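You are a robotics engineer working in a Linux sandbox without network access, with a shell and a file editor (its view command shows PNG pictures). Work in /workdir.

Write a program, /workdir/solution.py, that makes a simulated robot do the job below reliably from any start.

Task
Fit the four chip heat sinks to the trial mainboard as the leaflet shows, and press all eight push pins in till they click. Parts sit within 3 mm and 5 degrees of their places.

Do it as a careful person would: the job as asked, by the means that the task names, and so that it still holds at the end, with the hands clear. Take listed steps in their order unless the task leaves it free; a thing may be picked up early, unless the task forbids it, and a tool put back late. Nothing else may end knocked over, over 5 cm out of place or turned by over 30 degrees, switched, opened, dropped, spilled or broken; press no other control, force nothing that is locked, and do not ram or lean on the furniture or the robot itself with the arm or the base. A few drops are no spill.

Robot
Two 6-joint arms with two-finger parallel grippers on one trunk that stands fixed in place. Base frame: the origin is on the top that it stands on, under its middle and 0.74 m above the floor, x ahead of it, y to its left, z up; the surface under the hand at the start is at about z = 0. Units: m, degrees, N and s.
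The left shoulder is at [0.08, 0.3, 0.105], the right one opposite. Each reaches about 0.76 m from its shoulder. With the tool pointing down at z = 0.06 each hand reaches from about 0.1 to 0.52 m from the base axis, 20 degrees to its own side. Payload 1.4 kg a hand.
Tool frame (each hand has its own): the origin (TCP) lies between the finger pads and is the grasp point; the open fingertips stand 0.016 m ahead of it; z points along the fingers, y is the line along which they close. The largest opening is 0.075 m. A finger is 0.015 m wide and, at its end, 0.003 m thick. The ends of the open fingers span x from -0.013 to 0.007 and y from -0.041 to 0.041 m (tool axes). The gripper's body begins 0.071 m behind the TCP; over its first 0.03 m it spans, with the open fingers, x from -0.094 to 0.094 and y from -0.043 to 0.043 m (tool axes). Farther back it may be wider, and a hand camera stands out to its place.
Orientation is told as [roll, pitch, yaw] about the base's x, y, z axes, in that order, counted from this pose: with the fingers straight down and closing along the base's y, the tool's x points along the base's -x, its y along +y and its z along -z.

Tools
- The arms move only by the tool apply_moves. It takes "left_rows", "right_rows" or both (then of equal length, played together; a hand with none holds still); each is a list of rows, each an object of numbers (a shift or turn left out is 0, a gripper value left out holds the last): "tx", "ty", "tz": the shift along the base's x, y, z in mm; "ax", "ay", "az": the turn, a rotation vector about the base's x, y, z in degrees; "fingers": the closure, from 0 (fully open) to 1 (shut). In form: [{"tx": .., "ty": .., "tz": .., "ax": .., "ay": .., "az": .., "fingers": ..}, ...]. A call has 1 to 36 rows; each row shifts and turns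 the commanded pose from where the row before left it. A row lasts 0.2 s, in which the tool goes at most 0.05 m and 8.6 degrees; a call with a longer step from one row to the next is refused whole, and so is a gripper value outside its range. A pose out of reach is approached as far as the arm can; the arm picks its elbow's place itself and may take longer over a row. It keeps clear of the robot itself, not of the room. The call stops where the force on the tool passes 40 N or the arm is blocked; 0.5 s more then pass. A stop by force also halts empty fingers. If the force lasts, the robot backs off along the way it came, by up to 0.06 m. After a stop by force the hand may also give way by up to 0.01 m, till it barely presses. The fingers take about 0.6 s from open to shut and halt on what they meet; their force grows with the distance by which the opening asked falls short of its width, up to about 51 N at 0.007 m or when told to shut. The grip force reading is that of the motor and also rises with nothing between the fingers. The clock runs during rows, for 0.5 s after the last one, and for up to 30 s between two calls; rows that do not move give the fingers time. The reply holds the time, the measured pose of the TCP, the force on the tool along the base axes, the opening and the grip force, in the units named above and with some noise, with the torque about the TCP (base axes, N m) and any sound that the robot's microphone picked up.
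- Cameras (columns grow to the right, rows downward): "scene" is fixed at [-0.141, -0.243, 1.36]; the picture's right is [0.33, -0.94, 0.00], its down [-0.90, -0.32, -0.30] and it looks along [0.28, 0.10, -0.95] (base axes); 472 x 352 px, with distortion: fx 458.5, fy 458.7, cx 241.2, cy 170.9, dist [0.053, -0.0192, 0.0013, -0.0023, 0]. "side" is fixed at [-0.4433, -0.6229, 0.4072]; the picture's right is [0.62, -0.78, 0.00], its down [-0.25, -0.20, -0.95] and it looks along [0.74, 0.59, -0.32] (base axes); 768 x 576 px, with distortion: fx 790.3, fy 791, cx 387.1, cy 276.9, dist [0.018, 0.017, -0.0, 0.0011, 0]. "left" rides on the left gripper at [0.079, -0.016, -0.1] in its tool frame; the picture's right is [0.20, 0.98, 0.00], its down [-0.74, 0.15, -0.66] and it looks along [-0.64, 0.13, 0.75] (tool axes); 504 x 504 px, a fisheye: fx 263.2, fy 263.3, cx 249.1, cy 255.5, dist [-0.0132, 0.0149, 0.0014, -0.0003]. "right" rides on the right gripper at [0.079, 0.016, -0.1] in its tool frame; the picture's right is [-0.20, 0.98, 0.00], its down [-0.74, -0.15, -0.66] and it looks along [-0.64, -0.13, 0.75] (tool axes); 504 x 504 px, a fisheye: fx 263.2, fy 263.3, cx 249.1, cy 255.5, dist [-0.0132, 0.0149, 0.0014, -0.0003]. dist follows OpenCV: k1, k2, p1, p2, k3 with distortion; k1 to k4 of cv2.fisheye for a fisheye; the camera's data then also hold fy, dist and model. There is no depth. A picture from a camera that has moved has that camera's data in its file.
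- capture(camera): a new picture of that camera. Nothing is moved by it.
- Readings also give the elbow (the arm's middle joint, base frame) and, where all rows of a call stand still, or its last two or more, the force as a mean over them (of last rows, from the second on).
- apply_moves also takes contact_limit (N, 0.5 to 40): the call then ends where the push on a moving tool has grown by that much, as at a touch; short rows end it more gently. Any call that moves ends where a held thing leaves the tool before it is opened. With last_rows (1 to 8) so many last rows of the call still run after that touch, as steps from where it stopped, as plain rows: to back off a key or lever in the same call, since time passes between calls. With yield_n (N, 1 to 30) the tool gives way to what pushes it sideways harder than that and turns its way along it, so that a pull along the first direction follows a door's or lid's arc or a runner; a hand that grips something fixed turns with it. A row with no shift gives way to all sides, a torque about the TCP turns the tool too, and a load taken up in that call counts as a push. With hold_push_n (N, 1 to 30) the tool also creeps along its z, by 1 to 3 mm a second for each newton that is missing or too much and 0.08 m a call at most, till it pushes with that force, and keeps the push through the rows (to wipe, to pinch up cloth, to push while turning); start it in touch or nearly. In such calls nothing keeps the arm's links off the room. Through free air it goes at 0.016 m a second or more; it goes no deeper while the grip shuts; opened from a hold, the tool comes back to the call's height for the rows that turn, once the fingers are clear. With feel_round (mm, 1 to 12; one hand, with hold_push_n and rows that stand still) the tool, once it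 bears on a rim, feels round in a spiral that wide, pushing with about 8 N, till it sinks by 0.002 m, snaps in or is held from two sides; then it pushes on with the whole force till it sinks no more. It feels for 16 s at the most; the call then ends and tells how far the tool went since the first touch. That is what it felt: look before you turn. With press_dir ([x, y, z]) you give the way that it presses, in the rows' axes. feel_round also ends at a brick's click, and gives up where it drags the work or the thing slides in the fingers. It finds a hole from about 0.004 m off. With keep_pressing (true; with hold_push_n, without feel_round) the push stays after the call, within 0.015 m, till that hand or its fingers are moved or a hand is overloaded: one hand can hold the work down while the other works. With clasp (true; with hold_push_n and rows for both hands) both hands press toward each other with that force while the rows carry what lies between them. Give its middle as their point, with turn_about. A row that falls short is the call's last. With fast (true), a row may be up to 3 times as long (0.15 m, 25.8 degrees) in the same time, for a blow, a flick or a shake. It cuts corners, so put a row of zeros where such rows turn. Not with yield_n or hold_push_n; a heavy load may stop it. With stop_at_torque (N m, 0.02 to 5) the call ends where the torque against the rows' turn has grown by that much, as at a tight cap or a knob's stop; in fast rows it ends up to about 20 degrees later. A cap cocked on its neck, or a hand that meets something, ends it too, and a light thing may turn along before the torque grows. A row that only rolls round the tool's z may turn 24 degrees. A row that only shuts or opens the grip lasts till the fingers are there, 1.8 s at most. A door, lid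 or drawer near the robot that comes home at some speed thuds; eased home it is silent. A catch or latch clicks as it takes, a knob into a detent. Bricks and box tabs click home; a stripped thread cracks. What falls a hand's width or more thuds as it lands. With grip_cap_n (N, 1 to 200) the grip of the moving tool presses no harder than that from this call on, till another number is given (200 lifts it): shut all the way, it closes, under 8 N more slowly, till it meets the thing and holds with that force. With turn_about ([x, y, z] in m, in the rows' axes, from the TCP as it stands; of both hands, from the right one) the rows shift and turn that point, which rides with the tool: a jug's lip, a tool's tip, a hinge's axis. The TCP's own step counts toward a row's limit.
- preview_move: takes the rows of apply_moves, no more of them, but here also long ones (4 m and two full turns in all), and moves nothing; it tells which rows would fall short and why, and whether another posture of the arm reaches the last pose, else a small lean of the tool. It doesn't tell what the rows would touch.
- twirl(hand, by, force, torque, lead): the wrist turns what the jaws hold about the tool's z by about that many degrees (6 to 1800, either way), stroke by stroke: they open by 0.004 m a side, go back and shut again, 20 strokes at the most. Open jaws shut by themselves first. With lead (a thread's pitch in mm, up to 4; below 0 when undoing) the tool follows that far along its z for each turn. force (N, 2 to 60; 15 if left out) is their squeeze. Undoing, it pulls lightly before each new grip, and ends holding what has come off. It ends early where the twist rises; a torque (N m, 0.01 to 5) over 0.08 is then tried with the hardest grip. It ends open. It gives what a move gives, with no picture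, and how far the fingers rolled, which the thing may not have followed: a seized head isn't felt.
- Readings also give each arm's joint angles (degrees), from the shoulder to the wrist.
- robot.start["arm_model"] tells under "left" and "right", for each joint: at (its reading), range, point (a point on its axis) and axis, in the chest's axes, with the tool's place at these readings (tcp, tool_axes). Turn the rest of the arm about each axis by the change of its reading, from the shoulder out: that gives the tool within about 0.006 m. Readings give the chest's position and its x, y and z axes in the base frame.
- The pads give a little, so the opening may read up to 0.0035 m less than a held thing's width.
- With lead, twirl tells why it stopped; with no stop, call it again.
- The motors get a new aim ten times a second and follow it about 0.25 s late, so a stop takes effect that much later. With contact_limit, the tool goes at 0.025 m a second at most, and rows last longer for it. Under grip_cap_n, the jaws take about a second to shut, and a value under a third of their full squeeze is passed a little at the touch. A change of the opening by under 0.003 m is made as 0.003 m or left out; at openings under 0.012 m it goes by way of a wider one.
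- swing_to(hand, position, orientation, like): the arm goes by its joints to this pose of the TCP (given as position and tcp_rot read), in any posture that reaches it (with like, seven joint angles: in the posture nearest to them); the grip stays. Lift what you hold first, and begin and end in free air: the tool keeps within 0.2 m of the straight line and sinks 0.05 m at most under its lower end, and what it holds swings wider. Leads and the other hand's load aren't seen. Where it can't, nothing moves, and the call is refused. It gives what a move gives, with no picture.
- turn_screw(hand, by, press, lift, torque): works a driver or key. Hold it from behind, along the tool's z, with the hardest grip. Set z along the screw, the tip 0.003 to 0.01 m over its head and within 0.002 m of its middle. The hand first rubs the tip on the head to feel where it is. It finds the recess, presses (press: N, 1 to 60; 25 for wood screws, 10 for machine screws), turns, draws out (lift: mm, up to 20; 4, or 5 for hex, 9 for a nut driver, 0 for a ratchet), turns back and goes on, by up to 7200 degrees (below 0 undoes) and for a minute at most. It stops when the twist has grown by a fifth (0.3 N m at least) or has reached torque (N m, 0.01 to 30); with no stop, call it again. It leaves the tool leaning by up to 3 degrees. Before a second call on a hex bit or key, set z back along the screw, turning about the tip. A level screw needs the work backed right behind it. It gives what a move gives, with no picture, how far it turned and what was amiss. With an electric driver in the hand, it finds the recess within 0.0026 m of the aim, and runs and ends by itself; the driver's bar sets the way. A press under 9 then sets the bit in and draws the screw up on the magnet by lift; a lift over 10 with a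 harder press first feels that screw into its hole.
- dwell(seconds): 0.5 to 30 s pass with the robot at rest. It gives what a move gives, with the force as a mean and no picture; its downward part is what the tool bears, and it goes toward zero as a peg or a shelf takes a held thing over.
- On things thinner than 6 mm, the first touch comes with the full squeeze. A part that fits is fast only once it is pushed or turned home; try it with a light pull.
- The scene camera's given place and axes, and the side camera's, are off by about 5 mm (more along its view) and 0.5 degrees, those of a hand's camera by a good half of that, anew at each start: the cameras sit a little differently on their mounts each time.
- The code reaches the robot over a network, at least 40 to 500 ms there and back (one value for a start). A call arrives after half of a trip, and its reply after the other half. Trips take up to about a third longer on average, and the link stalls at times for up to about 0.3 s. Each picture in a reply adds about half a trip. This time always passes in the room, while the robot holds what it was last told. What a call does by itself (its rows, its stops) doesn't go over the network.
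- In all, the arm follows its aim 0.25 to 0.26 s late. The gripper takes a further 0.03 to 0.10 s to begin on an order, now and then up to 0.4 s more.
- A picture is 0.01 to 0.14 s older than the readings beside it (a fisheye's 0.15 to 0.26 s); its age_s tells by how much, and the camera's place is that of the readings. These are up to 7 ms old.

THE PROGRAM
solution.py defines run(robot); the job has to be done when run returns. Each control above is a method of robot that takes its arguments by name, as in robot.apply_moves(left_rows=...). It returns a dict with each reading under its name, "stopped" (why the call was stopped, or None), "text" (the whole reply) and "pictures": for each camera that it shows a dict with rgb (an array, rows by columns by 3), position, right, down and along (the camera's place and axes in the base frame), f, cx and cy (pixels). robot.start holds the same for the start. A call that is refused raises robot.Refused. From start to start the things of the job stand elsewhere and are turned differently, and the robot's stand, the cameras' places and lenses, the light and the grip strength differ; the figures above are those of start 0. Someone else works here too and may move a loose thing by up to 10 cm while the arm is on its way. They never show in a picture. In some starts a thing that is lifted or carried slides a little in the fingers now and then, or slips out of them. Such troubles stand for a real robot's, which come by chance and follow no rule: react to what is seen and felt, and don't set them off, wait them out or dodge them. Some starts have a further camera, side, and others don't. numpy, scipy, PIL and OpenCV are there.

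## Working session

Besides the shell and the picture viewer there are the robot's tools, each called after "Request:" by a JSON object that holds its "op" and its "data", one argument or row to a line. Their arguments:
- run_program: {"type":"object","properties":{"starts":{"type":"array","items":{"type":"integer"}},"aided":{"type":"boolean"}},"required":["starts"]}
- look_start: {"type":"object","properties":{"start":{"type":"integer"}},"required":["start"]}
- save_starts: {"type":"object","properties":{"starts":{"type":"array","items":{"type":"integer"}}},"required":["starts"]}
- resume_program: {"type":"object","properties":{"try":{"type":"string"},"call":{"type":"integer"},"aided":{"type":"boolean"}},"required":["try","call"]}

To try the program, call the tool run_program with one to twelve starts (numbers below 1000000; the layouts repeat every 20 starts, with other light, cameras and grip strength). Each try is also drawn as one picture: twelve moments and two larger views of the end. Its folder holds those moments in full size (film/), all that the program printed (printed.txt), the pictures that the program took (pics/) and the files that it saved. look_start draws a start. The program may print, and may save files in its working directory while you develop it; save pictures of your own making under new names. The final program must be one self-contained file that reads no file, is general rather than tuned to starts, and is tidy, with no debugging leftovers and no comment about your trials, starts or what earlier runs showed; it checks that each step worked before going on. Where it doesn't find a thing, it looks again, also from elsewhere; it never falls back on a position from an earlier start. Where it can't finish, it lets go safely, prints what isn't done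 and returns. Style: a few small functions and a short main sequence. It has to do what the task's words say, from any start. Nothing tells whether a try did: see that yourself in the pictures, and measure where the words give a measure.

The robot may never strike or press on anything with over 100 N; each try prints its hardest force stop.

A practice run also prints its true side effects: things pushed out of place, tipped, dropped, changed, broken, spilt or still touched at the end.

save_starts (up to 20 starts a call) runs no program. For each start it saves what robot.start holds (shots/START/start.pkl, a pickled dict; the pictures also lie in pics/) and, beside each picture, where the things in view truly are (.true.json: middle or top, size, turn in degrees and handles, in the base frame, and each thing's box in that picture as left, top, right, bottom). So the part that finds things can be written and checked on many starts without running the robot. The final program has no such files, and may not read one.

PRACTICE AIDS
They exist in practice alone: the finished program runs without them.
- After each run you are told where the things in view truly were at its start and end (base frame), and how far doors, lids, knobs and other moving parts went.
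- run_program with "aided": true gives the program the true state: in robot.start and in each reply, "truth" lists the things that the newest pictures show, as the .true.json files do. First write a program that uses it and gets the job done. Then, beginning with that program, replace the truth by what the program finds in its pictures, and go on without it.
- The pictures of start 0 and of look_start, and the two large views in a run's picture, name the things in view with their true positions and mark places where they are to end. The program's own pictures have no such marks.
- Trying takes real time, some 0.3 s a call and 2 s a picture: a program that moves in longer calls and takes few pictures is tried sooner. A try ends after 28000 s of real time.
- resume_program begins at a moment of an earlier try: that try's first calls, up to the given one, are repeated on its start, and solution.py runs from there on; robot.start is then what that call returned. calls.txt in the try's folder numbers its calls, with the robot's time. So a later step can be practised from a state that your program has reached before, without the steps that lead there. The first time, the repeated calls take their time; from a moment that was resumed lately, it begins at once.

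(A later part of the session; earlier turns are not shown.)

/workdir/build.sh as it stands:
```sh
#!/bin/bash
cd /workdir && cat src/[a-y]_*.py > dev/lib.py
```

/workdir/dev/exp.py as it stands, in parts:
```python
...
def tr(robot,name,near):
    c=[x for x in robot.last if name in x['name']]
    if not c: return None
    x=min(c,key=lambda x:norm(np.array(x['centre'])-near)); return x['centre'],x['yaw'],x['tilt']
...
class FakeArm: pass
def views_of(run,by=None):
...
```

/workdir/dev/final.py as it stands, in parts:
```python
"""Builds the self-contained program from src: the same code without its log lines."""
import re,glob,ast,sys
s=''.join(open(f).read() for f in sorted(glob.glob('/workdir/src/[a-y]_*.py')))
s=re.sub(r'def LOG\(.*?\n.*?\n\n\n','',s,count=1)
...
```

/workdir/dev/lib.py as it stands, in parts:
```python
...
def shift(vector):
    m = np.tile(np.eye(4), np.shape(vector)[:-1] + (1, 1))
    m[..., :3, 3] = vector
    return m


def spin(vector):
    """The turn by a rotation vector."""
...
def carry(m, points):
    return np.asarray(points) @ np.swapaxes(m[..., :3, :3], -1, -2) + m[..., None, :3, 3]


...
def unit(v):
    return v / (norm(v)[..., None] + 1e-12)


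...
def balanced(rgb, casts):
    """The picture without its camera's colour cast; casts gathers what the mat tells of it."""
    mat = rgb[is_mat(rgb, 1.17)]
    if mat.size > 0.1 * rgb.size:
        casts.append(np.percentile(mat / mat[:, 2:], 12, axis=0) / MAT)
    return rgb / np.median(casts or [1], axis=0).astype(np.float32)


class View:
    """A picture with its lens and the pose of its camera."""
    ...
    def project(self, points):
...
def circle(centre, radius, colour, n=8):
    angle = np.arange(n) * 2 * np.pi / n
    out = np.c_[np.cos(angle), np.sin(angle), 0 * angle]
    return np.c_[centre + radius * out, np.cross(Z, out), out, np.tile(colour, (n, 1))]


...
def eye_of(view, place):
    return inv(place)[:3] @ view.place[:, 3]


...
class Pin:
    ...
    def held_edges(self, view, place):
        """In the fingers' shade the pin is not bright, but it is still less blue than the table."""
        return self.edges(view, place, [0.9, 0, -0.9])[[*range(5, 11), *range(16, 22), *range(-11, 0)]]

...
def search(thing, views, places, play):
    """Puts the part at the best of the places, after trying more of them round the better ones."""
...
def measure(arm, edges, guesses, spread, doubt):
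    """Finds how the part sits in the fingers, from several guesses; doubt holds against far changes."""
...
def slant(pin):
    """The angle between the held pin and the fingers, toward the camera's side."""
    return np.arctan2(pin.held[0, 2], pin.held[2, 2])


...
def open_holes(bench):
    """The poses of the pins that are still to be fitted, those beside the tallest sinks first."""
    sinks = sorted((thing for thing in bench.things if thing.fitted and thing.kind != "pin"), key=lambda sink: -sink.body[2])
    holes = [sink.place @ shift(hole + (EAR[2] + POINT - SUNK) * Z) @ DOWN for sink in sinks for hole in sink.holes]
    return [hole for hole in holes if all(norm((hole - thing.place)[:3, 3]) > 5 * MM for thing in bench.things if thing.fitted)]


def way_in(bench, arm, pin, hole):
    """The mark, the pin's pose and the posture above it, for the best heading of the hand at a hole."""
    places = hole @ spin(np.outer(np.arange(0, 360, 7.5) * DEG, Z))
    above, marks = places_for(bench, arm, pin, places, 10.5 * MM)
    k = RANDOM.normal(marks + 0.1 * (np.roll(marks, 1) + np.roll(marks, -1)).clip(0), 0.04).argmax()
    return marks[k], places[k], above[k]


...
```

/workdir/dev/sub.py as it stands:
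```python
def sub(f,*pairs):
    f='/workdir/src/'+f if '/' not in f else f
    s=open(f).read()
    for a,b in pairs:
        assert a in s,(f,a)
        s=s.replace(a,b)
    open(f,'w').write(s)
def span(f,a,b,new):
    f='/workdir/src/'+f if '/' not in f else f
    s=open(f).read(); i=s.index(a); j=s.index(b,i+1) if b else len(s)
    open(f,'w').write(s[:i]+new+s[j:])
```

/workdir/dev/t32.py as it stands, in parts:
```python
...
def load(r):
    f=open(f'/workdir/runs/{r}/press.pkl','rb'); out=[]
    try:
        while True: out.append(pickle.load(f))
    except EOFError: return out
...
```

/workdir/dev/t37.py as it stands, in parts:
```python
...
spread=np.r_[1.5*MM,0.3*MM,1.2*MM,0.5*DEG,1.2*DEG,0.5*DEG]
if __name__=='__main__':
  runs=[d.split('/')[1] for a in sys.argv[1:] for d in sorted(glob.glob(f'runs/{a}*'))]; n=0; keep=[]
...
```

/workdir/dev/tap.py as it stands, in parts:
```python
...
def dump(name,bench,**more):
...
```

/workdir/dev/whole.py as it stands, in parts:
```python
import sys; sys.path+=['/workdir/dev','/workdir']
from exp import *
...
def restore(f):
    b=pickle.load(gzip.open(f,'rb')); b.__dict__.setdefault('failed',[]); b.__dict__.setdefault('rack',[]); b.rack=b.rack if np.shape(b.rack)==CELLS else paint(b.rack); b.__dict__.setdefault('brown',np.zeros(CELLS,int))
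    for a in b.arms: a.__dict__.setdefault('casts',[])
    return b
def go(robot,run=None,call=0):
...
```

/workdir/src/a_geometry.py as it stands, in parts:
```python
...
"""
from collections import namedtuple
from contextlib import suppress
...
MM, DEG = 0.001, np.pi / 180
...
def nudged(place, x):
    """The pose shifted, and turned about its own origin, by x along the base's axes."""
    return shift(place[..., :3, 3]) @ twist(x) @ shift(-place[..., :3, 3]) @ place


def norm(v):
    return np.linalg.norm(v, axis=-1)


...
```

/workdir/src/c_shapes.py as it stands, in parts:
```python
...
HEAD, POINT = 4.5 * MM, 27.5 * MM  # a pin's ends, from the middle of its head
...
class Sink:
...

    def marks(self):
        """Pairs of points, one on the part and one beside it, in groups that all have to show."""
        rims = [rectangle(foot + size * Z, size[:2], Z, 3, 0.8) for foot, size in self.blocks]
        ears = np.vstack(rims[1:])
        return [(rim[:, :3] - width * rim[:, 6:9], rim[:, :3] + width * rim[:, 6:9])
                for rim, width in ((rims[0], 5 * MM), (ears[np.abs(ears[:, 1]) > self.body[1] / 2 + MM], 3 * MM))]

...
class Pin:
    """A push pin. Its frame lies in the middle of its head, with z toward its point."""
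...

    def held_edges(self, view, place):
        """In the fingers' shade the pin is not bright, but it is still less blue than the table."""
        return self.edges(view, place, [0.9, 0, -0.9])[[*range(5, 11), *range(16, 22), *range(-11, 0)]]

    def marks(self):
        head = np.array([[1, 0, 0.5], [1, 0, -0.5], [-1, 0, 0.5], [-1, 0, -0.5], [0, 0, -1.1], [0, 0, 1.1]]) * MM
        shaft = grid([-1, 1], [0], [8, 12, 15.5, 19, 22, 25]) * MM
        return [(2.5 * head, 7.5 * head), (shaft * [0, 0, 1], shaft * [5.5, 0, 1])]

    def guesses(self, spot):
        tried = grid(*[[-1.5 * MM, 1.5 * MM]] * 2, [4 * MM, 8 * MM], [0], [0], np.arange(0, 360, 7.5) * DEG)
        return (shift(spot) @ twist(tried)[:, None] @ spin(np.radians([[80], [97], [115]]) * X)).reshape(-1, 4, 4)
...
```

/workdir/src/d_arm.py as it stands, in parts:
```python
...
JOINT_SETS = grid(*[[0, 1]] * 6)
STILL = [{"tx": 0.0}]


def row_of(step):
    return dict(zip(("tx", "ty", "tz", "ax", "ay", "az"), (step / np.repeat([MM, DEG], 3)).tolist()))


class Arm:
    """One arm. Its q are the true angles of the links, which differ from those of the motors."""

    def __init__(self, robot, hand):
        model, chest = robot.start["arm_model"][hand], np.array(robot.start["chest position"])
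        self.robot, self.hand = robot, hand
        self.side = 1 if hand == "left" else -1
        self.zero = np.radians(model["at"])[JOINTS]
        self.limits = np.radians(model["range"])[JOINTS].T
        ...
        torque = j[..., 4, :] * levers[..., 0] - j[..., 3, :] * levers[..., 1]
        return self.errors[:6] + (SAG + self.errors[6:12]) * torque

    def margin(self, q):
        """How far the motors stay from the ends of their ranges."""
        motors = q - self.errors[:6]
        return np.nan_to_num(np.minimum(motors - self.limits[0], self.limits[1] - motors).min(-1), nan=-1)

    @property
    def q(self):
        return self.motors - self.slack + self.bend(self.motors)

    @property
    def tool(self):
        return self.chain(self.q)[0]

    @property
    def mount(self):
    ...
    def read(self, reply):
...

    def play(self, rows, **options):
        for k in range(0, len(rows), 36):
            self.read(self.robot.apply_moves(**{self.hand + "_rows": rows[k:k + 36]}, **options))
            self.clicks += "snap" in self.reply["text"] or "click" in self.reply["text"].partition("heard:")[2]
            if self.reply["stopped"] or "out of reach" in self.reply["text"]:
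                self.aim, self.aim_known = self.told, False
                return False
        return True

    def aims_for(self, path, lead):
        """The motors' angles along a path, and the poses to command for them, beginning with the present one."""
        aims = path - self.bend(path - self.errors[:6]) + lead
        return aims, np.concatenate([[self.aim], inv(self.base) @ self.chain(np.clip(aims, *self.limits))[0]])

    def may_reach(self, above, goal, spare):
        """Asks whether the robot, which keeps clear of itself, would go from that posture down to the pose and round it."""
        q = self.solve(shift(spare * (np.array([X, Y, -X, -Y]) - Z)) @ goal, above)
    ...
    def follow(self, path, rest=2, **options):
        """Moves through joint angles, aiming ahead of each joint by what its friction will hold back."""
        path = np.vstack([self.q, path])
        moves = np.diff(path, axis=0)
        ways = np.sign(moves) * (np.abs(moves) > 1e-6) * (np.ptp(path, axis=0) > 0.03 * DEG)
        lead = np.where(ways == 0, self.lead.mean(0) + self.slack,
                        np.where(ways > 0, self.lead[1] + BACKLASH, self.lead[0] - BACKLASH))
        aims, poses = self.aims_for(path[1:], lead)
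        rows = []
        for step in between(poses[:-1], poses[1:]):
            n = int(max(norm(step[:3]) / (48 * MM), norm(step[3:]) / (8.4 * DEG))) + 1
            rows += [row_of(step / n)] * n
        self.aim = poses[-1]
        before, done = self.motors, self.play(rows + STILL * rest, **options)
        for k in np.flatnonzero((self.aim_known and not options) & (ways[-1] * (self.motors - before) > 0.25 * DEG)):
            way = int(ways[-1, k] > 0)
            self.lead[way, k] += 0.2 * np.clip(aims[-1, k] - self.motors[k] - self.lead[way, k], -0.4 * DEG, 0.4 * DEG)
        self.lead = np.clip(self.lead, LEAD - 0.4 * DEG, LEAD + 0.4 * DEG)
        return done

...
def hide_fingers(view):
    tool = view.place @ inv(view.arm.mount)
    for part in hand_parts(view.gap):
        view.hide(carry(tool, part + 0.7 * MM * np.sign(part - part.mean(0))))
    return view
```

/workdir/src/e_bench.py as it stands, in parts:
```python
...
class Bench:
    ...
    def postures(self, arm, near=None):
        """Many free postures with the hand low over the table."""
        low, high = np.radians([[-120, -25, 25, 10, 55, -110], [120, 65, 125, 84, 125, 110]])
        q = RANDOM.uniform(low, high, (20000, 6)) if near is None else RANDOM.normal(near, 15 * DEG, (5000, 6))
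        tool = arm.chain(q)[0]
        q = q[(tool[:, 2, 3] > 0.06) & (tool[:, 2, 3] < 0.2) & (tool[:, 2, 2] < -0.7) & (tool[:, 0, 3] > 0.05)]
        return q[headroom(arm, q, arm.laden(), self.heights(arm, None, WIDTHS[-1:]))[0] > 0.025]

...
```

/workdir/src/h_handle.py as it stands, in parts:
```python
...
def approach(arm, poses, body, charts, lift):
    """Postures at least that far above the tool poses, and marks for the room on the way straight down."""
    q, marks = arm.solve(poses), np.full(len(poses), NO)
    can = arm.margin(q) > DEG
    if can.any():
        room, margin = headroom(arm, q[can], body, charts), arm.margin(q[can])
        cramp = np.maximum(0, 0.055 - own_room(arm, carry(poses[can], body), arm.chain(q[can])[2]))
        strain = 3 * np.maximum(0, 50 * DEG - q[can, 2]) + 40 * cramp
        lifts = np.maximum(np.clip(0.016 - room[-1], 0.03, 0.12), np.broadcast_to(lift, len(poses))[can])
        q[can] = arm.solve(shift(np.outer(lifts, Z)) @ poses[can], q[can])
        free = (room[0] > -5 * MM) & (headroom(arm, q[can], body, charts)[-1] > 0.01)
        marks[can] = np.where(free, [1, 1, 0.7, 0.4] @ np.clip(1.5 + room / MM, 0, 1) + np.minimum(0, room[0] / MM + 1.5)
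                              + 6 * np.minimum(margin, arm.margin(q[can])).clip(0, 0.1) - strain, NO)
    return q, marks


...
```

```bash
cd /workdir && python - <<'E'
import sys; sys.path.insert(0,'dev')
from sub import *
span('d_arm.py','    def margin(self, q):','    @property\n    def q(self)','''    def margin(self, q):
        """How far the joints stay from their stops, which come the earlier the more a link stands off its motor."""
        return np.nan_to_num((np.minimum(q - self.limits[0], self.limits[1] - q) - np.abs(self.errors[:6])).min(-1), nan=-1)

''')
sub('e_bench.py',('[120, 65, 125, 84, 125, 110]','[120, 65, 125, 79, 125, 110]'))
span('d_arm.py','def row_of(step):','class Arm:','''def row_of(step):
    return dict(zip(ROW, (step / list(ROW.values())).tolist()))


''')
sub('d_arm.py',('STILL = [{"tx": 0.0}]\n','STILL, ROW = [{"tx": 0.0}], {"tx": MM, "ty": MM, "tz": MM, "ax": DEG, "ay": DEG, "az": DEG}\n'))
span('d_arm.py','    def play(self, rows','    def aims_for','''    def play(self, rows, **options):
        """Plays the rows and keeps track of the commanded pose; tells whether all went through."""
        for k in range(0, len(rows), 36):
            self.read(self.robot.apply_moves(**{self.hand + "_rows": rows[k:k + 36]}, **options))
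            self.clicks += "snap" in self.reply["text"] or "click" in self.reply["text"].partition("heard:")[2]
            short = re.search(r"out of reach.*?row (\\d+)", self.reply["text"])
            for row in rows[k:k + (int(short[1]) - 1 if short else 36)]:
                self.aim = nudged(self.aim, np.array([row.get(key, 0) * size for key, size in ROW.items()]))
            if self.reply["stopped"] or (not options and norm((self.aim - self.told)[:3, 3]) > 0.05):
                self.aim, short = self.told, True
            if short:
                self.aim_known = False
                return False
        return True

''')
sub('d_arm.py',('        self.aim = poses[-1]\n',''))
sub('a_geometry.py',('from collections import namedtuple','import re\nfrom collections import namedtuple'))
sub('h_handle.py',('strain = 3 * np.maximum(0, 50 * DEG - q[can, 2]) + 40 * cramp','strain = 3 * np.maximum(0, np.abs(q[can, 2] - 88 * DEG) - 38 * DEG) + 40 * cramp'))
E
./build.sh; grep -n "^==\|^insert\|TROUBLE" runs/067_start69/log.txt | sed -n '5,32p' | cut -c1-120
```

```text
68:== fit_sink silver call 285 cpu 78
80:== fit_pin call 309 cpu 80
91:insert 2.598 [31. 96.] [ 52.87  53.53  36.95  73.46 109.48  50.06]
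98:== fit_pin call 359 cpu 85
106:insert 2.6 [49. 20.] [ 47.24  21.29  91.13  46.9  116.19  50.1 ]
117:insert 2.6 [49. 20.] [ 47.08  21.5   90.7   47.34 115.78  50.06]
128:insert 2.6 [49. 20.] [ 48.51  20.    94.09  43.71 119.27  50.27]
139:insert 2.381 [49. 20.] [ 49.09  19.16  95.92  41.6  120.8   50.28]
148:TROUBLE the pin does not go in
149:== stand_back call 464 cpu 96
156:== clear_board call 495 cpu 109
157:== fit_sink black call 495 cpu 109
158:== fit_sink gold call 495 cpu 110
159:== fit_sink blue call 495 cpu 110
160:== fit_sink silver call 495 cpu 110
161:== fit_pin call 495 cpu 110
169:insert 2.6 [49. 20.] [ 45.64  23.63  86.55  51.77 112.07  49.8 ]
176:== fit_pin call 541 cpu 116
184:insert 2.6 [-44.  95.] [ 45.85  -3.81 119.31  42.78 105.6   35.62]
196:== fit_pin call 609 cpu 122
207:insert 2.6 [-40.  33.] [ 47.04  21.72  90.56  46.75  70.68 -39.29]
217:== fit_pin call 677 cpu 128
225:insert 3.3 [ 46. -27.] [ 32.36  25.51  87.65  45.17  65.53 -45.38]
236:insert 3.3 [ 46. -27.] [ 47.08  41.81  62.08  78.22 126.62  92.43]
248:insert 3.3 [ 46. -27.] [ 48.01  41.76  62.93  77.94 129.04  93.72]
256:== fit_pin call 756 cpu 135
259:TROUBLE the pin part is no longer where it was
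260:== stand_back call 761 cpu 138
```

```bash
cd /workdir && cat > dev/presslog.py <<'E'
import sys; sys.path.insert(0,'/workdir/dev')
from whole import *
def patch(stop_after=None):
    press=Arm.press; state={'n':0}
    def note(arm,tag):
        arm.robot.capture(camera=arm.hand)
        if arm.load.kind=='pin':
            exp=carry(arm.tool@arm.load.held,[(POINT-HEAD)/2*Z])[0]; c=tr(arm.robot,'pin',exp)
            if c: LOG('    TRUE',tag,np.array(c[0])/MM,'yaw',c[1],'tilt',c[2],'model',exp/MM,'heading',np.degrees(np.arctan2(arm.tool[1,0],arm.tool[0,0])).round())
    def logged(arm,goal,point,force):
        if force==2: note(arm,'before')
        press(arm,goal,point,force); note(arm,force)
    Arm.press=logged
    fit=lib.fit_pin
    def once(b):
        if state['n']==stop_after: raise SystemError('enough')
        state['n']+=1; fit(b)
    lib.fit_pin=once
E
cat > solution.py <<'E'
import sys; sys.path.insert(0,'/workdir/dev')
import whole, presslog
def run(robot): presslog.patch(1); whole.go(robot,'067_start69',359)
E
```

```text
(no output)
```

Request:
{"op": "resume_program", "data": {
  "try": "067_start69",
  "call": 359,
  "aided": true
}}

```text
start 69: the program ran to its end; ended at 1062 s after 152 calls; force stops 0; side effects: none; picture: runs/069_start69/film.png
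truly, at the start (base frame, m): chip heat sink middle [0.439, 0.178, 0.013], turned -44.0 degrees; chip heat sink middle [0.212, 0.334, 0.009], turned 43.0 degrees; chip heat sink middle [0.565, 0.359, 0.012], turned 135.0 degrees; chip heat sink middle [0.317, 0.216, 0.008], turned 34.0 degrees; push pin middle [0.481, -0.092, 0.004], turned -17.0 degrees; push pin middle [0.183, -0.328, 0.004], turned 96.0 degrees; push pin middle [0.259, -0.142, 0.004], turned 33.0 degrees; push pin middle [0.444, -0.214, 0.004], turned 142.0 degrees; push pin middle [0.213, -0.276, 0.004], turned -97.0 degrees; push pin middle [0.256, -0.397, 0.004], turned 125.0 degrees; push pin middle [0.302, -0.158, 0.004], turned -54.0 degrees; push pin middle [0.436, -0.142, 0.007], turned -58.0 degrees; carton middle [0.48, -0.505, 0.045], turned 0.0 degrees; carton middle [0.48, 0.525, 0.045], turned 0.0 degrees; trial mainboard leaflet middle [0.62, -0.06, 0.133], turned -93.0 degrees
truly, at the end (base frame, m): chip heat sink middle [0.4, 0.058, 0.026], turned -90.0 degrees; chip heat sink middle [0.402, -0.06, 0.022], turned -90.0 degrees; chip heat sink middle [0.318, 0.064, 0.025], turned 91.0 degrees; chip heat sink middle [0.32, -0.054, 0.021], turned -91.0 degrees; push pin middle [0.481, -0.092, 0.004], turned -17.0 degrees; push pin middle [0.183, -0.328, 0.004], turned 96.0 degrees; push pin middle [0.198, -0.037, 0.004], turned 137.0 degrees; push pin middle [0.444, -0.214, 0.004], turned 142.0 degrees; push pin middle [0.391, 0.096, 0.021], turned -165.0 degrees; push pin middle [0.256, -0.397, 0.004], turned 125.0 degrees; push pin middle [0.261, -0.206, 0.004], turned -44.0 degrees; push pin middle [0.202, 0.042, 0.004], turned 169.0 degrees; carton middle [0.48, 0.525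, 0.045], turned 0.0 degrees; carton middle [0.48, 0.755, 0.045], turned 0.0 degrees; carton middle [0.48, -0.505, 0.045], turned 0.0 degrees
1 troubles; 16, in once
    if state['n']==stop_after: raise SystemError('enough')
                               ^^^^^^^^^^^^^^^^^^^^^^^^^^^
SystemError: enough
```

```bash
cd /workdir && grep "TRUE\|^insert\|press\|board\|  pin " runs/069_start69/log.txt | cut -c1-150 | head -42
```

```text
== clear_board call 359 cpu 1
  pin 0 37.631 [-1.06 -0.    9.21]
insert 2.265 [49. 20.] [ 48.55  19.81  94.52  43.17 119.45  50.24]
  board 0.331 [ 0.46  0.04  0.16  0.06  0.12 -0.1 ]
    TRUE before [413.  21.  30.] yaw 172.0 tilt 16 model [411.21  19.16  31.18] heading -172.0
    TRUE 2 [413.  20.  28.] yaw 172.0 tilt 15 model [411.21  19.15  27.75] heading -173.0
  press [-0.01 -0.01  7.48] [-0.6, -1.1, 6.7] 0 [ 0.05 -0.02 -0.2 ]
    TRUE 7 [413.  21.  27.] yaw 172.0 tilt 15 model [408.69  17.52  24.63] heading -172.0
  press [-2.62 -1.72  4.36] [-0.2, 0.8, 10.0] 0 [-0.23  0.28 -0.11]
    TRUE 11 [413.  21.  26.] yaw 172.0 tilt 15 model [407.62  17.32  22.48] heading -173.0
  press [-3.75 -1.94  2.2 ] [-1.0, -1.5, 14.3] 0 [-0.29  0.53 -0.48]
    TRUE 15 [413.  21.  26.] yaw 172.0 tilt 16 model [405.99  17.4   20.64] heading -173.0
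  press [-5.52 -1.85  0.37] [-2.4, -0.6, 16.5] 0 [-0.29  1.02 -0.57]
    TRUE 19 [413.  21.  26.] yaw 172.0 tilt 16 model [404.1   17.42  18.  ] heading -173.0
  press [-7.55 -1.85 -2.27] [-2.1, -0.4, 20.2] 0 [-0.35  1.49 -0.91]
    TRUE 23 [413.  21.  26.] yaw 172.0 tilt 17 model [402.98  17.75  14.04] heading -173.0
  press [-8.8  -1.49 -6.23] [-0.9, -0.2, 23.6] 0 [-0.25  1.95 -0.63]
  pin 0 37.76 [-0.84 -0.01  9.42]
insert 2.562 [49. 20.] [ 48.58  19.72  94.62  43.05 119.54  50.24]
  board 0.342 [ 0.85  0.47 -0.04  0.01  0.07  0.04]
    TRUE before [413.  21.  30.] yaw 173.0 tilt 16 model [411.62  19.79  30.54] heading -172.0
    TRUE 2 [413.  20.  28.] yaw 172.0 tilt 16 model [411.73  19.81  26.59] heading -173.0
  press [0.12 0.17 6.49] [0.2, -2.0, 6.7] 0 [0.42 0.21 0.05]
    TRUE 7 [413.  21.  27.] yaw 172.0 tilt 16 model [409.88  18.77  23.54] heading -173.0
  press [-1.76 -1.03  3.45] [-1.5, 0.0, 8.8] 0 [-0.17  0.33 -0.39]
    TRUE 11 [413.  21.  26.] yaw 172.0 tilt 16 model [408.43  18.59  22.2 ] heading -173.0
  press [-3.31 -1.26  2.11] [-0.5, -1.0, 13.7] 0 [-0.32  0.66 -0.39]
    TRUE 15 [413.  21.  26.] yaw 172.0 tilt 16 model [406.72  18.12  20.5 ] heading -172.0
  press [-5.09 -1.74  0.4 ] [-0.1, -0.8, 16.3] 0 [-0.38  0.92 -0.35]
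    TRUE 19 [413.  21.  26.] yaw 172.0 tilt 16 model [404.67  19.52  16.95] heading -173.0
  press [-7.25 -0.31 -3.14] [-0.7, -1.1, 20.7] 0 [-0.25  1.31 -0.43]
    TRUE 23 [413.  21.  26.] yaw 172.0 tilt 17 model [403.68  19.12  14.35] heading -173.0
  press [-8.35 -0.69 -5.74] [0.2, -1.6, 23.0] 0 [-0.22  1.71 -0.53]
  pin 0 34.305 [-0.3   0.1   9.95]
insert 2.6 [49. 20.] [ 47.26  21.09  91.5   46.46 116.25  50.09]
  board 0.408 [ 0.29 -0.28 -0.05  0.04  0.07 -0.05]
    TRUE before [414.  18.  32.] yaw 171.0 tilt 19 model [412.57  17.12  31.53] heading -172.0
    TRUE 2 [414.  18.  31.] yaw 171.0 tilt 19 model [412.04  17.18  29.14] heading -172.0
  press [ 1.12 -1.81  9.04] [0.0, -1.6, 7.8] 0 [-0.29 -0.34 -0.16]
    TRUE 7 [414.  18.  31.] yaw 171.0 tilt 19 model [411.08  16.27  27.25] heading -172.0
  press [ 0.1  -2.85  7.15] [0.1, -0.4, 11.3] 0 [-0.74 -0.14 -0.06]
    TRUE 11 [415.  18.  31.] yaw 171.0 tilt 22 model [411.19  16.18  25.8 ] heading -172.0
```

```bash
cd /workdir && cat > dev/t43.py <<'E'
import sys,re; sys.path+=['/workdir/dev','/workdir']
from whole import *
data=[]
for run in sorted(glob.glob('/workdir/runs/05[5-9]_start*')+glob.glob('/workdir/runs/06[0-9]_start*')):
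    try: vs=list(views_of(run))
    except Exception as e: continue
    for v,w in zip(vs,vs[1:]):
        if 'measure_pin' in v.r['by'] and v.r['truth']:
            a=v.arm; exp=carry(a.tool@a.load.held,[(POINT-HEAD)/2*Z])[0]
            c=[x for x in v.r['truth'] if 'pin' in x['name'] and norm(np.array(x['centre'])-exp)<0.03]
            if not c: continue
            al=np.radians(np.arange(-10,100,0.25)); e=abs(np.arccos(-(a.tool@spin(np.outer(al,Y)))[:,2,2])/DEG-c[0]['tilt'])
            sol=[(x/DEG,e[k]) for k,x in enumerate(al[1:-1],1) if e[k]<=min(e[k-1],e[k+1])]
            after=w.r['load'].held if w.r['load'] and w.r['load'].kind=='pin' else None
            v.rgb=None
            data.append(dict(run=run[-11:],n=v.r['n'],hand=a.hand,sol=sol,after=after,before=a.load.held,name=v.name,r=v.r,c=c[0]))
pickle.dump(data,open('/tmp/pins.pkl','wb'))
for d in data:
    if d['after'] is not None:
        m=np.arctan2(d['after'][0,2],d['after'][2,2])/DEG; t=min(d['sol'],key=lambda s:abs(s[0]-m-5))
        d['m'],d['t']=m,t[0]
out={}
for d in data:
    if 't' in d: out.setdefault((d['run'],d['hand'][0]),[]).append(f"{d['m']:.0f}/{d['t']:.0f}")
for k,v in out.items(): print(*k,*v)
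E
python dev/t43.py
```

```text
Traceback (most recent call last):
  File "/workdir/dev/t43.py", line 20, in <module>
    m=np.arctan2(d['after'][0,2],d['after'][2,2])/DEG; t=min(d['sol'],key=lambda s:abs(s[0]-m-5))
                                                         ~~~^^^^^^^^^^^^^^^^^^^^^^^^^^^^^^^^^^^^^
ValueError: min() iterable argument is empty
```

```bash
cd /workdir && cat > dev/t44.py <<'E'
import sys,re; sys.path+=['/workdir/dev','/workdir']
from whole import *
data=pickle.load(open('/tmp/pins.pkl','rb'))
out={}
for d in data:
    if d['after'] is not None and d['sol']:
        m=np.arctan2(d['after'][0,2],d['after'][2,2])/DEG; t=min(d['sol'],key=lambda s:abs(s[0]-m-5))
        out.setdefault((d['run'][2:],d['hand'][0]),[]).append(f"{m:.0f}/{t[0]:.0f}"+('?' if t[1]>0.5 else ''))
print(' | '.join(' '.join([k[0][-2:]+k[1],*v]) for k,v in out.items()))
print(data[0]['c'])
E
python dev/t44.py
```

```text
46l 31/34 24/26 30/34 26/29 25/26 22/22 29/34 | 46r 28/34 | 47l 29/34 30/37 33/38 36/40 30/36 30/35 | 47r 30/33 33/36 25/32 28/33 32/41 | 48r 22/24 28/34 29/34 22/27 33/39 26/29 | 48l 31/34 | 49l 30/41 32/41 36/42 26/27 | 49r 31/37 31/35 31/35 29/36 27/30 24/28 | 50r 29/36 33/40 27/30 24/27 30/35 33/43 | 50l 29/38 29/34 | 51r 30/34 28/30 29/33 35/38 34/37 33/37 23/24 23/24 24/28 | 51l 30/32 | 52r 24/27 29/33 21/22 33/38 22/24 33/37 30/35 32/37 | 53r 24/27 30/36 28/34 29/30 29/34 26/28 | 53l 24/28 29/32 | 54l 26/28 33/42 26/26 28/30 30/34 | 54r 27/34 34/38 36/43 | 55r 28/34 31/37 25/28 26/28 | 55l 27/29 29/31 25/27 | 56l 28/30 25/28 29/32 29/31 29/43 33/42 35/44 37/44 28/31 30/34 | 56r 26/30 24/28 | 55r 29/34 35/42 31/35 31/37 | 55l 28/31 26/28 32/41 26/32 | 57r 29/32 31/34 32/36 27/27 | 57l 24/26 34/38 32/36 28/33 | 58r 25/28 29/32 27/32 29/34 | 58l 28/29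 29/37 30/38 23/25 | 59r 33/36 30/34 | 59r 27/31 33/38 31/42 34/41 32/39 | 59l 32/39 30/33 28/32 | 60r 25/28 29/34 29/33 24/26 27/29 25/29 | 60l 30/28 30/34 | 61l 27/28 25/27 27/27 29/30 | 61r 27/29 22/23 29/30 25/28 | 62r 32/37 29/35 27/32 28/33 28/32 20/19 31/36 | 62l 30/33 | 59l 30/38 35/40 | 59r 29/30 | 63r 34/38 33/34 20/22 30/32 27/32 | 63l 29/34 26/28 36/40 | 64l 33/35 32/34 14/12 | 64r 31/34 30/35 29/32 27/31 33/37 | 65l 28/34 23/25 29/30 26/29 29/33 | 65r 32/38 27/30 21/22 | 68r 30/30 27/30 21/24 27/33 24/27 | 68l 31/34 28/32 27/31 | 66l 24/26 27/28 34/39 26/30 29/29 31/38 30/32 30/34 | 69r 25/30 28/32 32/45 37/47 40/47 28/30 30/34 | 69l 34/52 34/51 37/50 39/54 29/31 28/36 32/37 | 69l 38/52 38/53 34/53
{'name': 'push pin', 'centre': [0.23, -0.046, 0.097], 'size': [0.01, 0.01, 0.032], 'yaw': 64.0, 'tilt': 43, 'foot_top_z': [0.081, 0.113]}
```

```bash
cd /workdir && cat > dev/pinset.py <<'E'
import sys,re; sys.path+=['/workdir/dev','/workdir']
from whole import *
def samples():
    for d in pickle.load(open('/tmp/pins.pkl','rb')):
        if d['after'] is None or not d['sol']: continue
        r=d['r']; m=np.arctan2(d['after'][0,2],d['after'][2,2])/DEG; t=min(d['sol'],key=lambda s:abs(s[0]-m-5))
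        v=View(dict(r['lens'],rgb=cv2.imread(d['name'])[...,::-1].copy()),[],r['mount']); v.gap=r['gap']; v.arm=a=FakeArm(); a.mount=r['mount']
        d.update(m=m,t=t[0],v=v); yield d
E
cat > dev/t45.py <<'E'
from pinset import *
S=list(samples()); S.sort(key=lambda d:d['t']); ims=[]
for d in [S[k] for k in (1,20,100,200,-25,-12,-5,-2)]:
    v=d['v']; c=v.project(np.array([0.005,0,0.02])).astype(int); k=6
    im=cv2.resize(v.lens['rgb'][c[1]-45:c[1]+45,c[0]-28:c[0]+28,::-1],None,fx=k,fy=k,interpolation=cv2.INTER_CUBIC)
    P=Pin(); e=P.held_edges(v,d['after'])
    for u in v.project(carry(d['after'],e[:,:3])): cv2.circle(im,tuple(((u-c+[28,45]+0.5)*k).astype(int)),2,(0,0,255),-1)
    cv2.putText(im,f"m{d['m']:.0f} t{d['t']:.0f}",(5,20),0,0.7,(0,255,255),2); ims.append(im)
cv2.imwrite('o.png',np.vstack([np.hstack(ims[:4]),np.hstack(ims[4:])]))
E
python dev/t45.py
```

```text
(no output)
```

View /workdir/o.png

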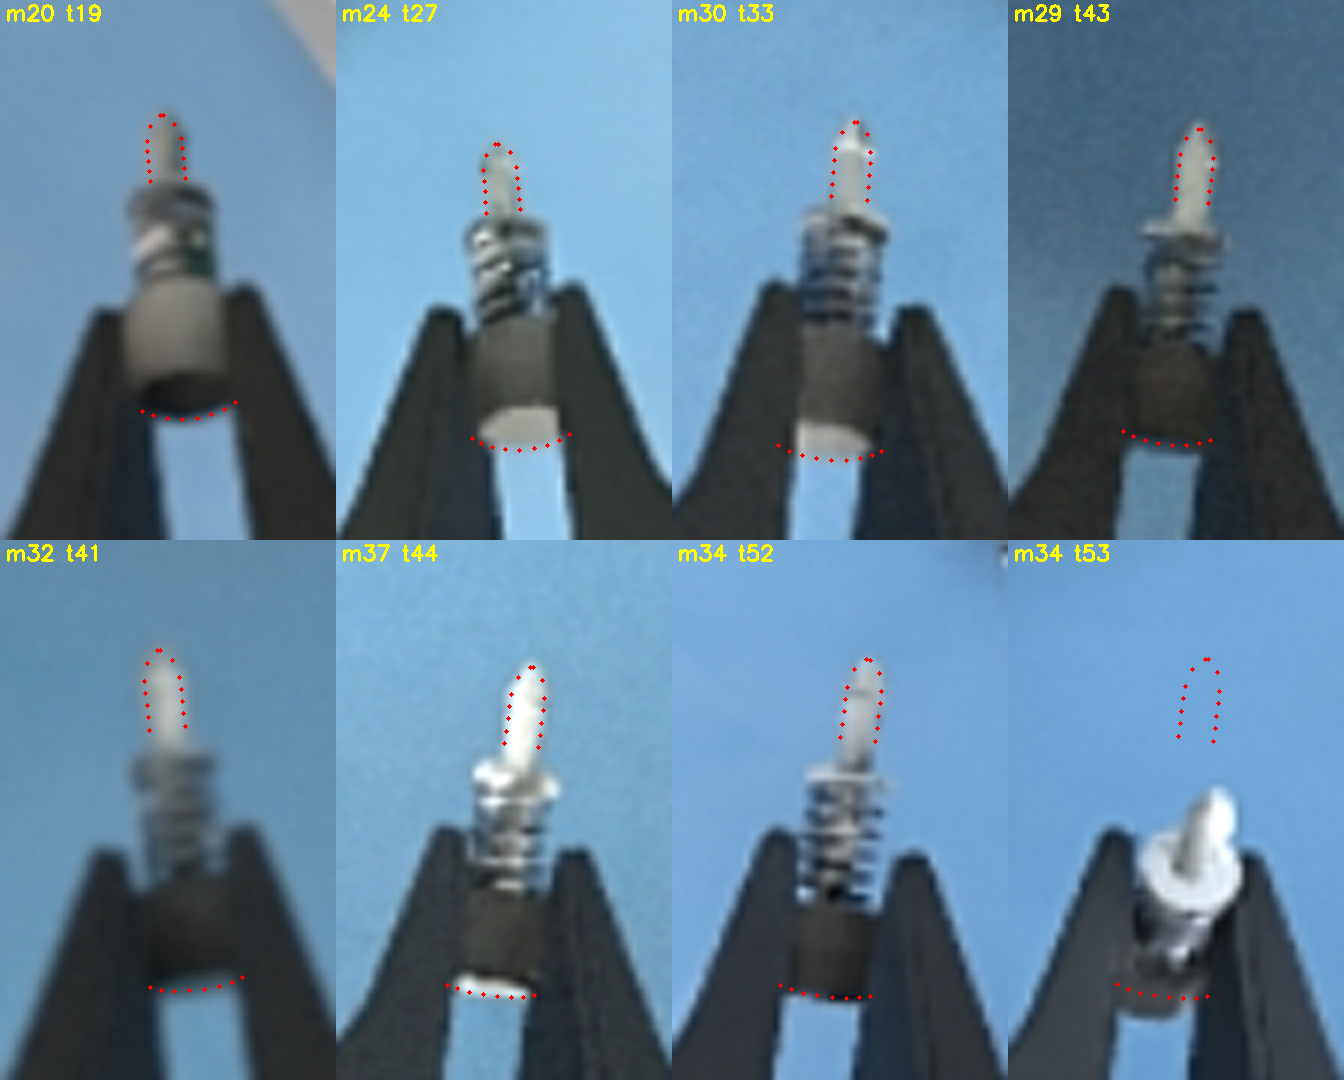

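```bash
cd /workdir && cat > dev/t46.py <<'E'
from pinset import *
S=[d for d in samples() if not d['run'].startswith('069')]
for d in S:
    v=d['v']; v.rgb=balanced(v.rgb,[]); hide_fingers(v)
def test(name,edges,spread=np.r_[1.5*MM,0.2*MM,1.5*MM,0.5*DEG,15*DEG,0.5*DEG]):
    m=[];t=[];sh=[];H=[]
    for d in S:
        g=shift(d['before'][:3,3])@spin(30*DEG*Y); g=d['after']@np.eye(4); g=shift(d['before'][:3,3])@spin(d['m']*DEG*Y)
        x,share,_=fit([d['v']],edges,lambda x:nudged(g,x),spread,(7,5,3,2,2)); h=nudged(g,x)
        m.append(np.arctan2(h[0,2],h[2,2])/DEG); t.append(d['t']); sh.append(share); H.append(h[:3,3]/MM)
    m,t=np.array(m),np.array(t); e=m-t
    print(name,'share',np.mean(sh).round(2),*[f"{a}-{b}: {e[(t>=a)&(t<b)].mean():.1f}±{e[(t>=a)&(t<b)].std():.1f}" for a,b in ((10,27),(27,32),(32,37),(37,43),(43,60))],np.mean(H,0),np.std(H,0))
    return m,t
P=Pin(); W=[0.9,0,-0.9]
def make(tip=27,washer=None,r=4,rim=-4.5):
    def edges(view,place):
        e=P.held_edges(view,place).copy(); e[-2:,2]=tip*MM; e[np.isclose(e[:,2],-HEAD),2]=rim*MM
        if washer:
            eye=eye_of(view,place); c=circle(washer*MM*Z,r*MM,W,24); side=unit(np.cross(Z,eye))
            c=c[(c[:,6:9]@unit(eye*[1,1,0])*np.sign(eye[2]-washer*MM)<-0.3)&(np.abs(c[:,6:9]@side)>0.55)]; c[:,6:9]+=Z
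            e=np.vstack([e,c,c])
        return e
    return edges
if __name__=='__main__':
    test('now',make())
    for tip in (26.5,26): test(f'tip{tip}',make(tip))
    for w in (16,16.5,17,17.5): test(f'washer{w}',make(26.5,w))
E
python dev/t46.py; cat > dev/t47.py <<'E'
import sys; sys.path+=['/workdir/dev','/workdir']
from whole import *
b=restore('/workdir/runs/067_start69/ck_309.gz'); p=Pin()
for s in (12,16,20,24,28,32,40):
    p.held=shift([-MM,0,10*MM])@spin(s*DEG*Y)
    print(s,[round(float(max(way_in(b,a,p,h)[0] for a in b.arms)),1) for h in open_holes(b)])
E
python dev/t47.py
```

```text
now share 0.99 10-27: -1.1±3.3 27-32: -3.2±1.5 32-37: -4.9±1.4 37-43: -6.8±2.4 43-60: -11.8±3.7 [-0.62 -0.01 10.3 ] [0.88 0.07 0.88]
tip26.5 share 1.0 10-27: -0.4±1.3 27-32: -1.7±1.6 32-37: -3.0±1.5 37-43: -4.5±2.5 43-60: -9.4±3.6 [-0.77 -0.   10.38] [0.9  0.07 0.92]
tip26 share 0.99 10-27: 1.5±3.0 27-32: 0.0±1.8 32-37: -0.9±1.7 37-43: -2.4±2.4 43-60: -7.4±3.5 [-0.92 -0.   10.41] [0.88 0.09 0.92]
washer16 share 0.93 10-27: 3.3±5.5 27-32: 1.8±2.2 32-37: 1.6±1.2 37-43: 1.0±1.5 43-60: 0.2±1.9 [-2.25 -0.   10.82] [1.   0.1  0.87]
washer16.5 share 0.9 10-27: 5.4±4.6 27-32: 4.5±1.9 32-37: 4.7±1.3 37-43: 4.8±1.8 43-60: 4.2±3.0 [-2.83  0.   10.52] [1.01 0.12 0.9 ]
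washer17 share 0.89 10-27: 8.0±4.5 27-32: 7.5±2.1 32-37: 8.3±1.6 37-43: 8.9±2.1 43-60: 7.6±2.6 [-3.41  0.01 10.23] [1.01 0.15 0.88]
washer17.5 share 0.87 10-27: 9.4±5.1 27-32: 10.9±2.3 32-37: 11.5±2.0 37-43: 10.7±3.5 43-60: 9.7±2.9 [-3.87  0.01  9.88] [1.02 0.19 0.94]
12 [1.9, 2.6, 2.8, 2.8, 3.3, 3.3, 3.3, 3.3]
16 [1.6, 2.6, 2.6, 2.6, 3.3, 3.3, 3.6, 3.6]
20 [2.0, 2.6, 2.6, 2.6, 3.3, 3.3, 3.7, 3.7]
24 [2.6, 1.6, 2.6, 2.6, 3.3, 3.3, 3.7, 3.7]
28 [2.2, 2.2, 2.6, 2.6, 3.1, 3.0, 3.3, 3.3]
32 [2.6, 2.6, 2.6, 2.6, 3.3, 3.3, 3.3, 3.3]
40 [2.6, 2.6, 2.6, 2.6, 3.3, 3.3, 3.3, 3.3]
```

```bash
cd /workdir && cat > dev/t48.py <<'E'
from t46 import *
for tip,w,r in ((26.5,15.75,4),(27,16,4),(26.5,15.8,4.4),(26.5,16,3.6),(26.8,15.9,4)): m,t=test(f'tip{tip} washer{w} r{r}',make(tip,w,r))
for d,a,b in zip(S,m,t):
    if abs(a-b)>4: print(d['run'],d['n'],round(a),round(b),round(d['m']),[(round(s[0]),round(s[1],1)) for s in d['sol']])
E
python dev/t48.py
```

```text
tip26.5 washer15.75 r4 share 0.95 10-27: 2.3±5.2 27-32: 0.6±2.4 32-37: 0.1±1.1 37-43: -0.6±1.6 43-60: -1.3±1.6 [-1.92 -0.01 10.84] [1.02 0.09 0.92]
tip27 washer16 r4 share 0.93 10-27: 1.4±5.8 27-32: -0.5±1.7 32-37: -0.9±1.1 37-43: -1.9±1.3 43-60: -2.2±1.5 [-1.97 -0.   10.76] [1.02 0.09 0.92]
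tip26.5 washer15.8 r4.4 share 0.88 10-27: 5.1±6.2 27-32: 2.8±1.8 32-37: 2.2±1.1 37-43: 1.3±1.6 43-60: 0.3±1.7 [-2.43  0.01 10.75] [0.98 0.1  0.94]
tip26.5 washer16 r3.6 share 0.97 10-27: 1.3±4.7 27-32: -0.3±1.6 32-37: -0.4±1.2 37-43: -0.9±1.6 43-60: -0.9±1.6 [-1.69 -0.01 10.81] [1.05 0.09 0.88]
tip26.8 washer15.9 r4 share 0.95 10-27: 1.6±5.4 27-32: -0.1±1.7 32-37: -0.5±1.1 37-43: -1.4±1.5 43-60: -1.8±1.5 [-1.95 -0.01 10.83] [1.01 0.09 0.91]
055_start47 620 27 32 25 [(8, np.float64(0.0)), (32, np.float64(0.0))]
057_start51 700 37 32 30 [(4, np.float64(0.0)), (32, np.float64(0.0))]
057_start53 764 20 28 24 [(-1, np.float64(0.0)), (28, np.float64(0.0))]
062_start58 538 31 37 29 [(-1, np.float64(0.0)), (37, np.float64(0.0))]
063_start59 697 38 42 31 [(42, np.float64(0.1))]
063_start62 581 45 19 20 [(19, np.float64(0.0))]
067_start69 393 47 52 34 [(52, np.float64(0.0))]
```

```bash
cd /workdir && python - <<'E'
import sys; sys.path.insert(0,'dev')
from sub import *
span('c_shapes.py','    def held_edges','    def marks(self):\n        head','''    def held_edges(self, view, place):
        """In the fingers' shade the pin is not bright, but it is still less blue than the table."""
        pale, eye = [0.9, 0, -0.9], eye_of(view, place) - 16 * MM * Z
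        rows = self.edges(view, place, pale)[[*range(5, 11), *range(16, 22), *range(-11, 0)]]
        rows[-2:, 2] = POINT - MM
        washer = circle(16 * MM * Z, 3.7 * MM, pale, 24)
        facing = washer[:, 6:9] @ unit(eye * [1, 1, 0]) * -np.sign(eye[2])
        washer[:, 6:9] += Z
        return np.vstack([rows] + 2 * [washer[(facing > 0.3) & (facing < 0.83)]])

''')
E
./build.sh; cat > dev/t49.py <<'E'
from pinset import *
lib.LOG=lambda *a:None
S=[d for d in samples() if not d['run'].startswith('069')]
m=[];t=[];H=[]
for d in S:
    v=d['v']; a=v.arm; a.tool=np.eye(4); a.load=p=Pin(); p.held=d['before']; a.look=lambda:v
    guesses = shift(p.held[:3, 3]) @ spin(np.outer(np.radians([-15, 0, 15, 30, 50, 80]), Y))
    try: measure(a,p.held_edges,guesses,np.r_[1.5 * MM, 0.2 * MM, 1.5 * MM, 0.5 * DEG, 15 * DEG, 0.5 * DEG], 0.02)
    except Trouble: print('trouble')
    m.append(slant(p)/DEG); t.append(d['t']); H.append(np.r_[p.held[:3,3],p.held[:3,3]-d['before'][:3,3]]/MM)
    if abs(m[-1]-t[-1])>4: print(d['run'],d['n'],round(m[-1]),d['t'],round(d['m']),H[-1])
m,t=np.array(m),np.array(t); e=m-t
print(*[f"{a}-{b}: {e[(t>=a)&(t<b)].mean():.1f}±{e[(t>=a)&(t<b)].std():.1f}" for a,b in ((10,27),(27,32),(32,37),(37,43),(43,60))],np.mean(H,0),np.std(H,0),t.mean(),t.std())
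E
python dev/t49.py
```

```text
055_start46 569 25 28.75 26 [-1.5   0.14 10.21  1.11  0.14  1.35]
055_start47 427 28 37.25 30 [-0.61 -0.02  9.91  1.65 -0.02  1.41]
055_start47 442 33 37.75 33 [-0.84 -0.1   9.82 -0.03 -0.05 -0.19]
055_start47 569 31 36.5 33 [-2.14 -0.02 10.78  0.82 -0.02  1.84]
055_start47 620 27 31.750000000000004 25 [-0.32 -0.04 11.46  1.61 -0.04  1.79]
055_start47 735 30 36.0 30 [-1.2  -0.02 11.43  1.66 -0.02  3.43]
055_start48 864 24 28.75 26 [-1.5  -0.08 12.04  1.59 -0.08  1.83]
055_start49 780 25 30.25 27 [-1.18 -0.08 11.86  1.22 -0.08  1.41]
057_start50 398 28 35.5 29 [-1.83  0.01  9.91  0.41  0.01  1.78]
057_start50 513 30 39.75 33 [-2.37  0.02  9.43  0.99  0.02  2.32]
057_start51 700 38 32.5 30 [-2.98 -0.04  9.79 -0.37 -0.04  1.3 ]
057_start53 764 22 28.0 24 [-0.3   0.03 10.52  2.36  0.03  1.44]
060_start54 455 28 33.75 27 [-1.74 -0.09 10.37  0.41 -0.09  1.91]
060_start56 540 24 29.999999999999996 26 [-0.4  -0.14 11.77  1.66 -0.14  2.05]
060_start56 694 36 42.25 33 [-2.02 -0.08 10.33 -2.58 -0.03  0.47]
062_start55 397 28 33.75 29 [-0.74 -0.06 10.55  1.51 -0.06  2.02]
062_start57 606 27 35.75 32 [-0.11 -0.08 11.38  1.97 -0.08  1.84]
062_start58 538 32 37.25 29 [-0.32  0.07 10.24  1.45  0.07  1.79]
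062_start58 927 29 34.0 29 [-2.58 -0.04 10.11  0.27 -0.04  2.08]
063_start59 714 32 41.25 34 [-1.72  0.02 10.13 -1.55  0.05  0.7 ]
063_start60 612 29 34.5 29 [-0.69 -0.08 10.2   1.68 -0.08  1.91]
063_start60 843 22 26.5 24 [-1.48 -0.12  9.2   1.19 -0.12  1.28]
063_start60 1044 24 29.25 25 [-0.37 -0.   10.99  1.66 -0.    2.53]
065_start64 457 29 34.5 32 [-0.05  0.1  10.75  1.87  0.1   1.38]
065_start65 537 33 37.75 32 [-2.99 -0.01 11.18  0.74 -0.01  2.23]
067_start66 506 19 29.75 26 [ 0.87  0.28 10.46  3.27  0.28  0.91]
067_start66 596 33 29.000000000000004 29 [-2.39  0.06 10.76  0.49  0.06  1.71]
067_start69 449 49 54.25 39 [-3.   -0.17  9.83 -1.87 -0.14  0.28]
067_start69 726 34 47.25 37 [-1.32  0.11 10.53 -1.99  0.07  0.27]
10-27: 0.5±1.8 27-32: -0.6±2.5 32-37: -0.9±2.4 37-43: -1.7±3.0 43-60: -2.2±4.0 [-1.69 -0.01 10.81  0.67 -0.01  1.89] [1.04 0.09 0.94 1.05 0.08 0.77] 33.18867924528302 5.917007717679493
```

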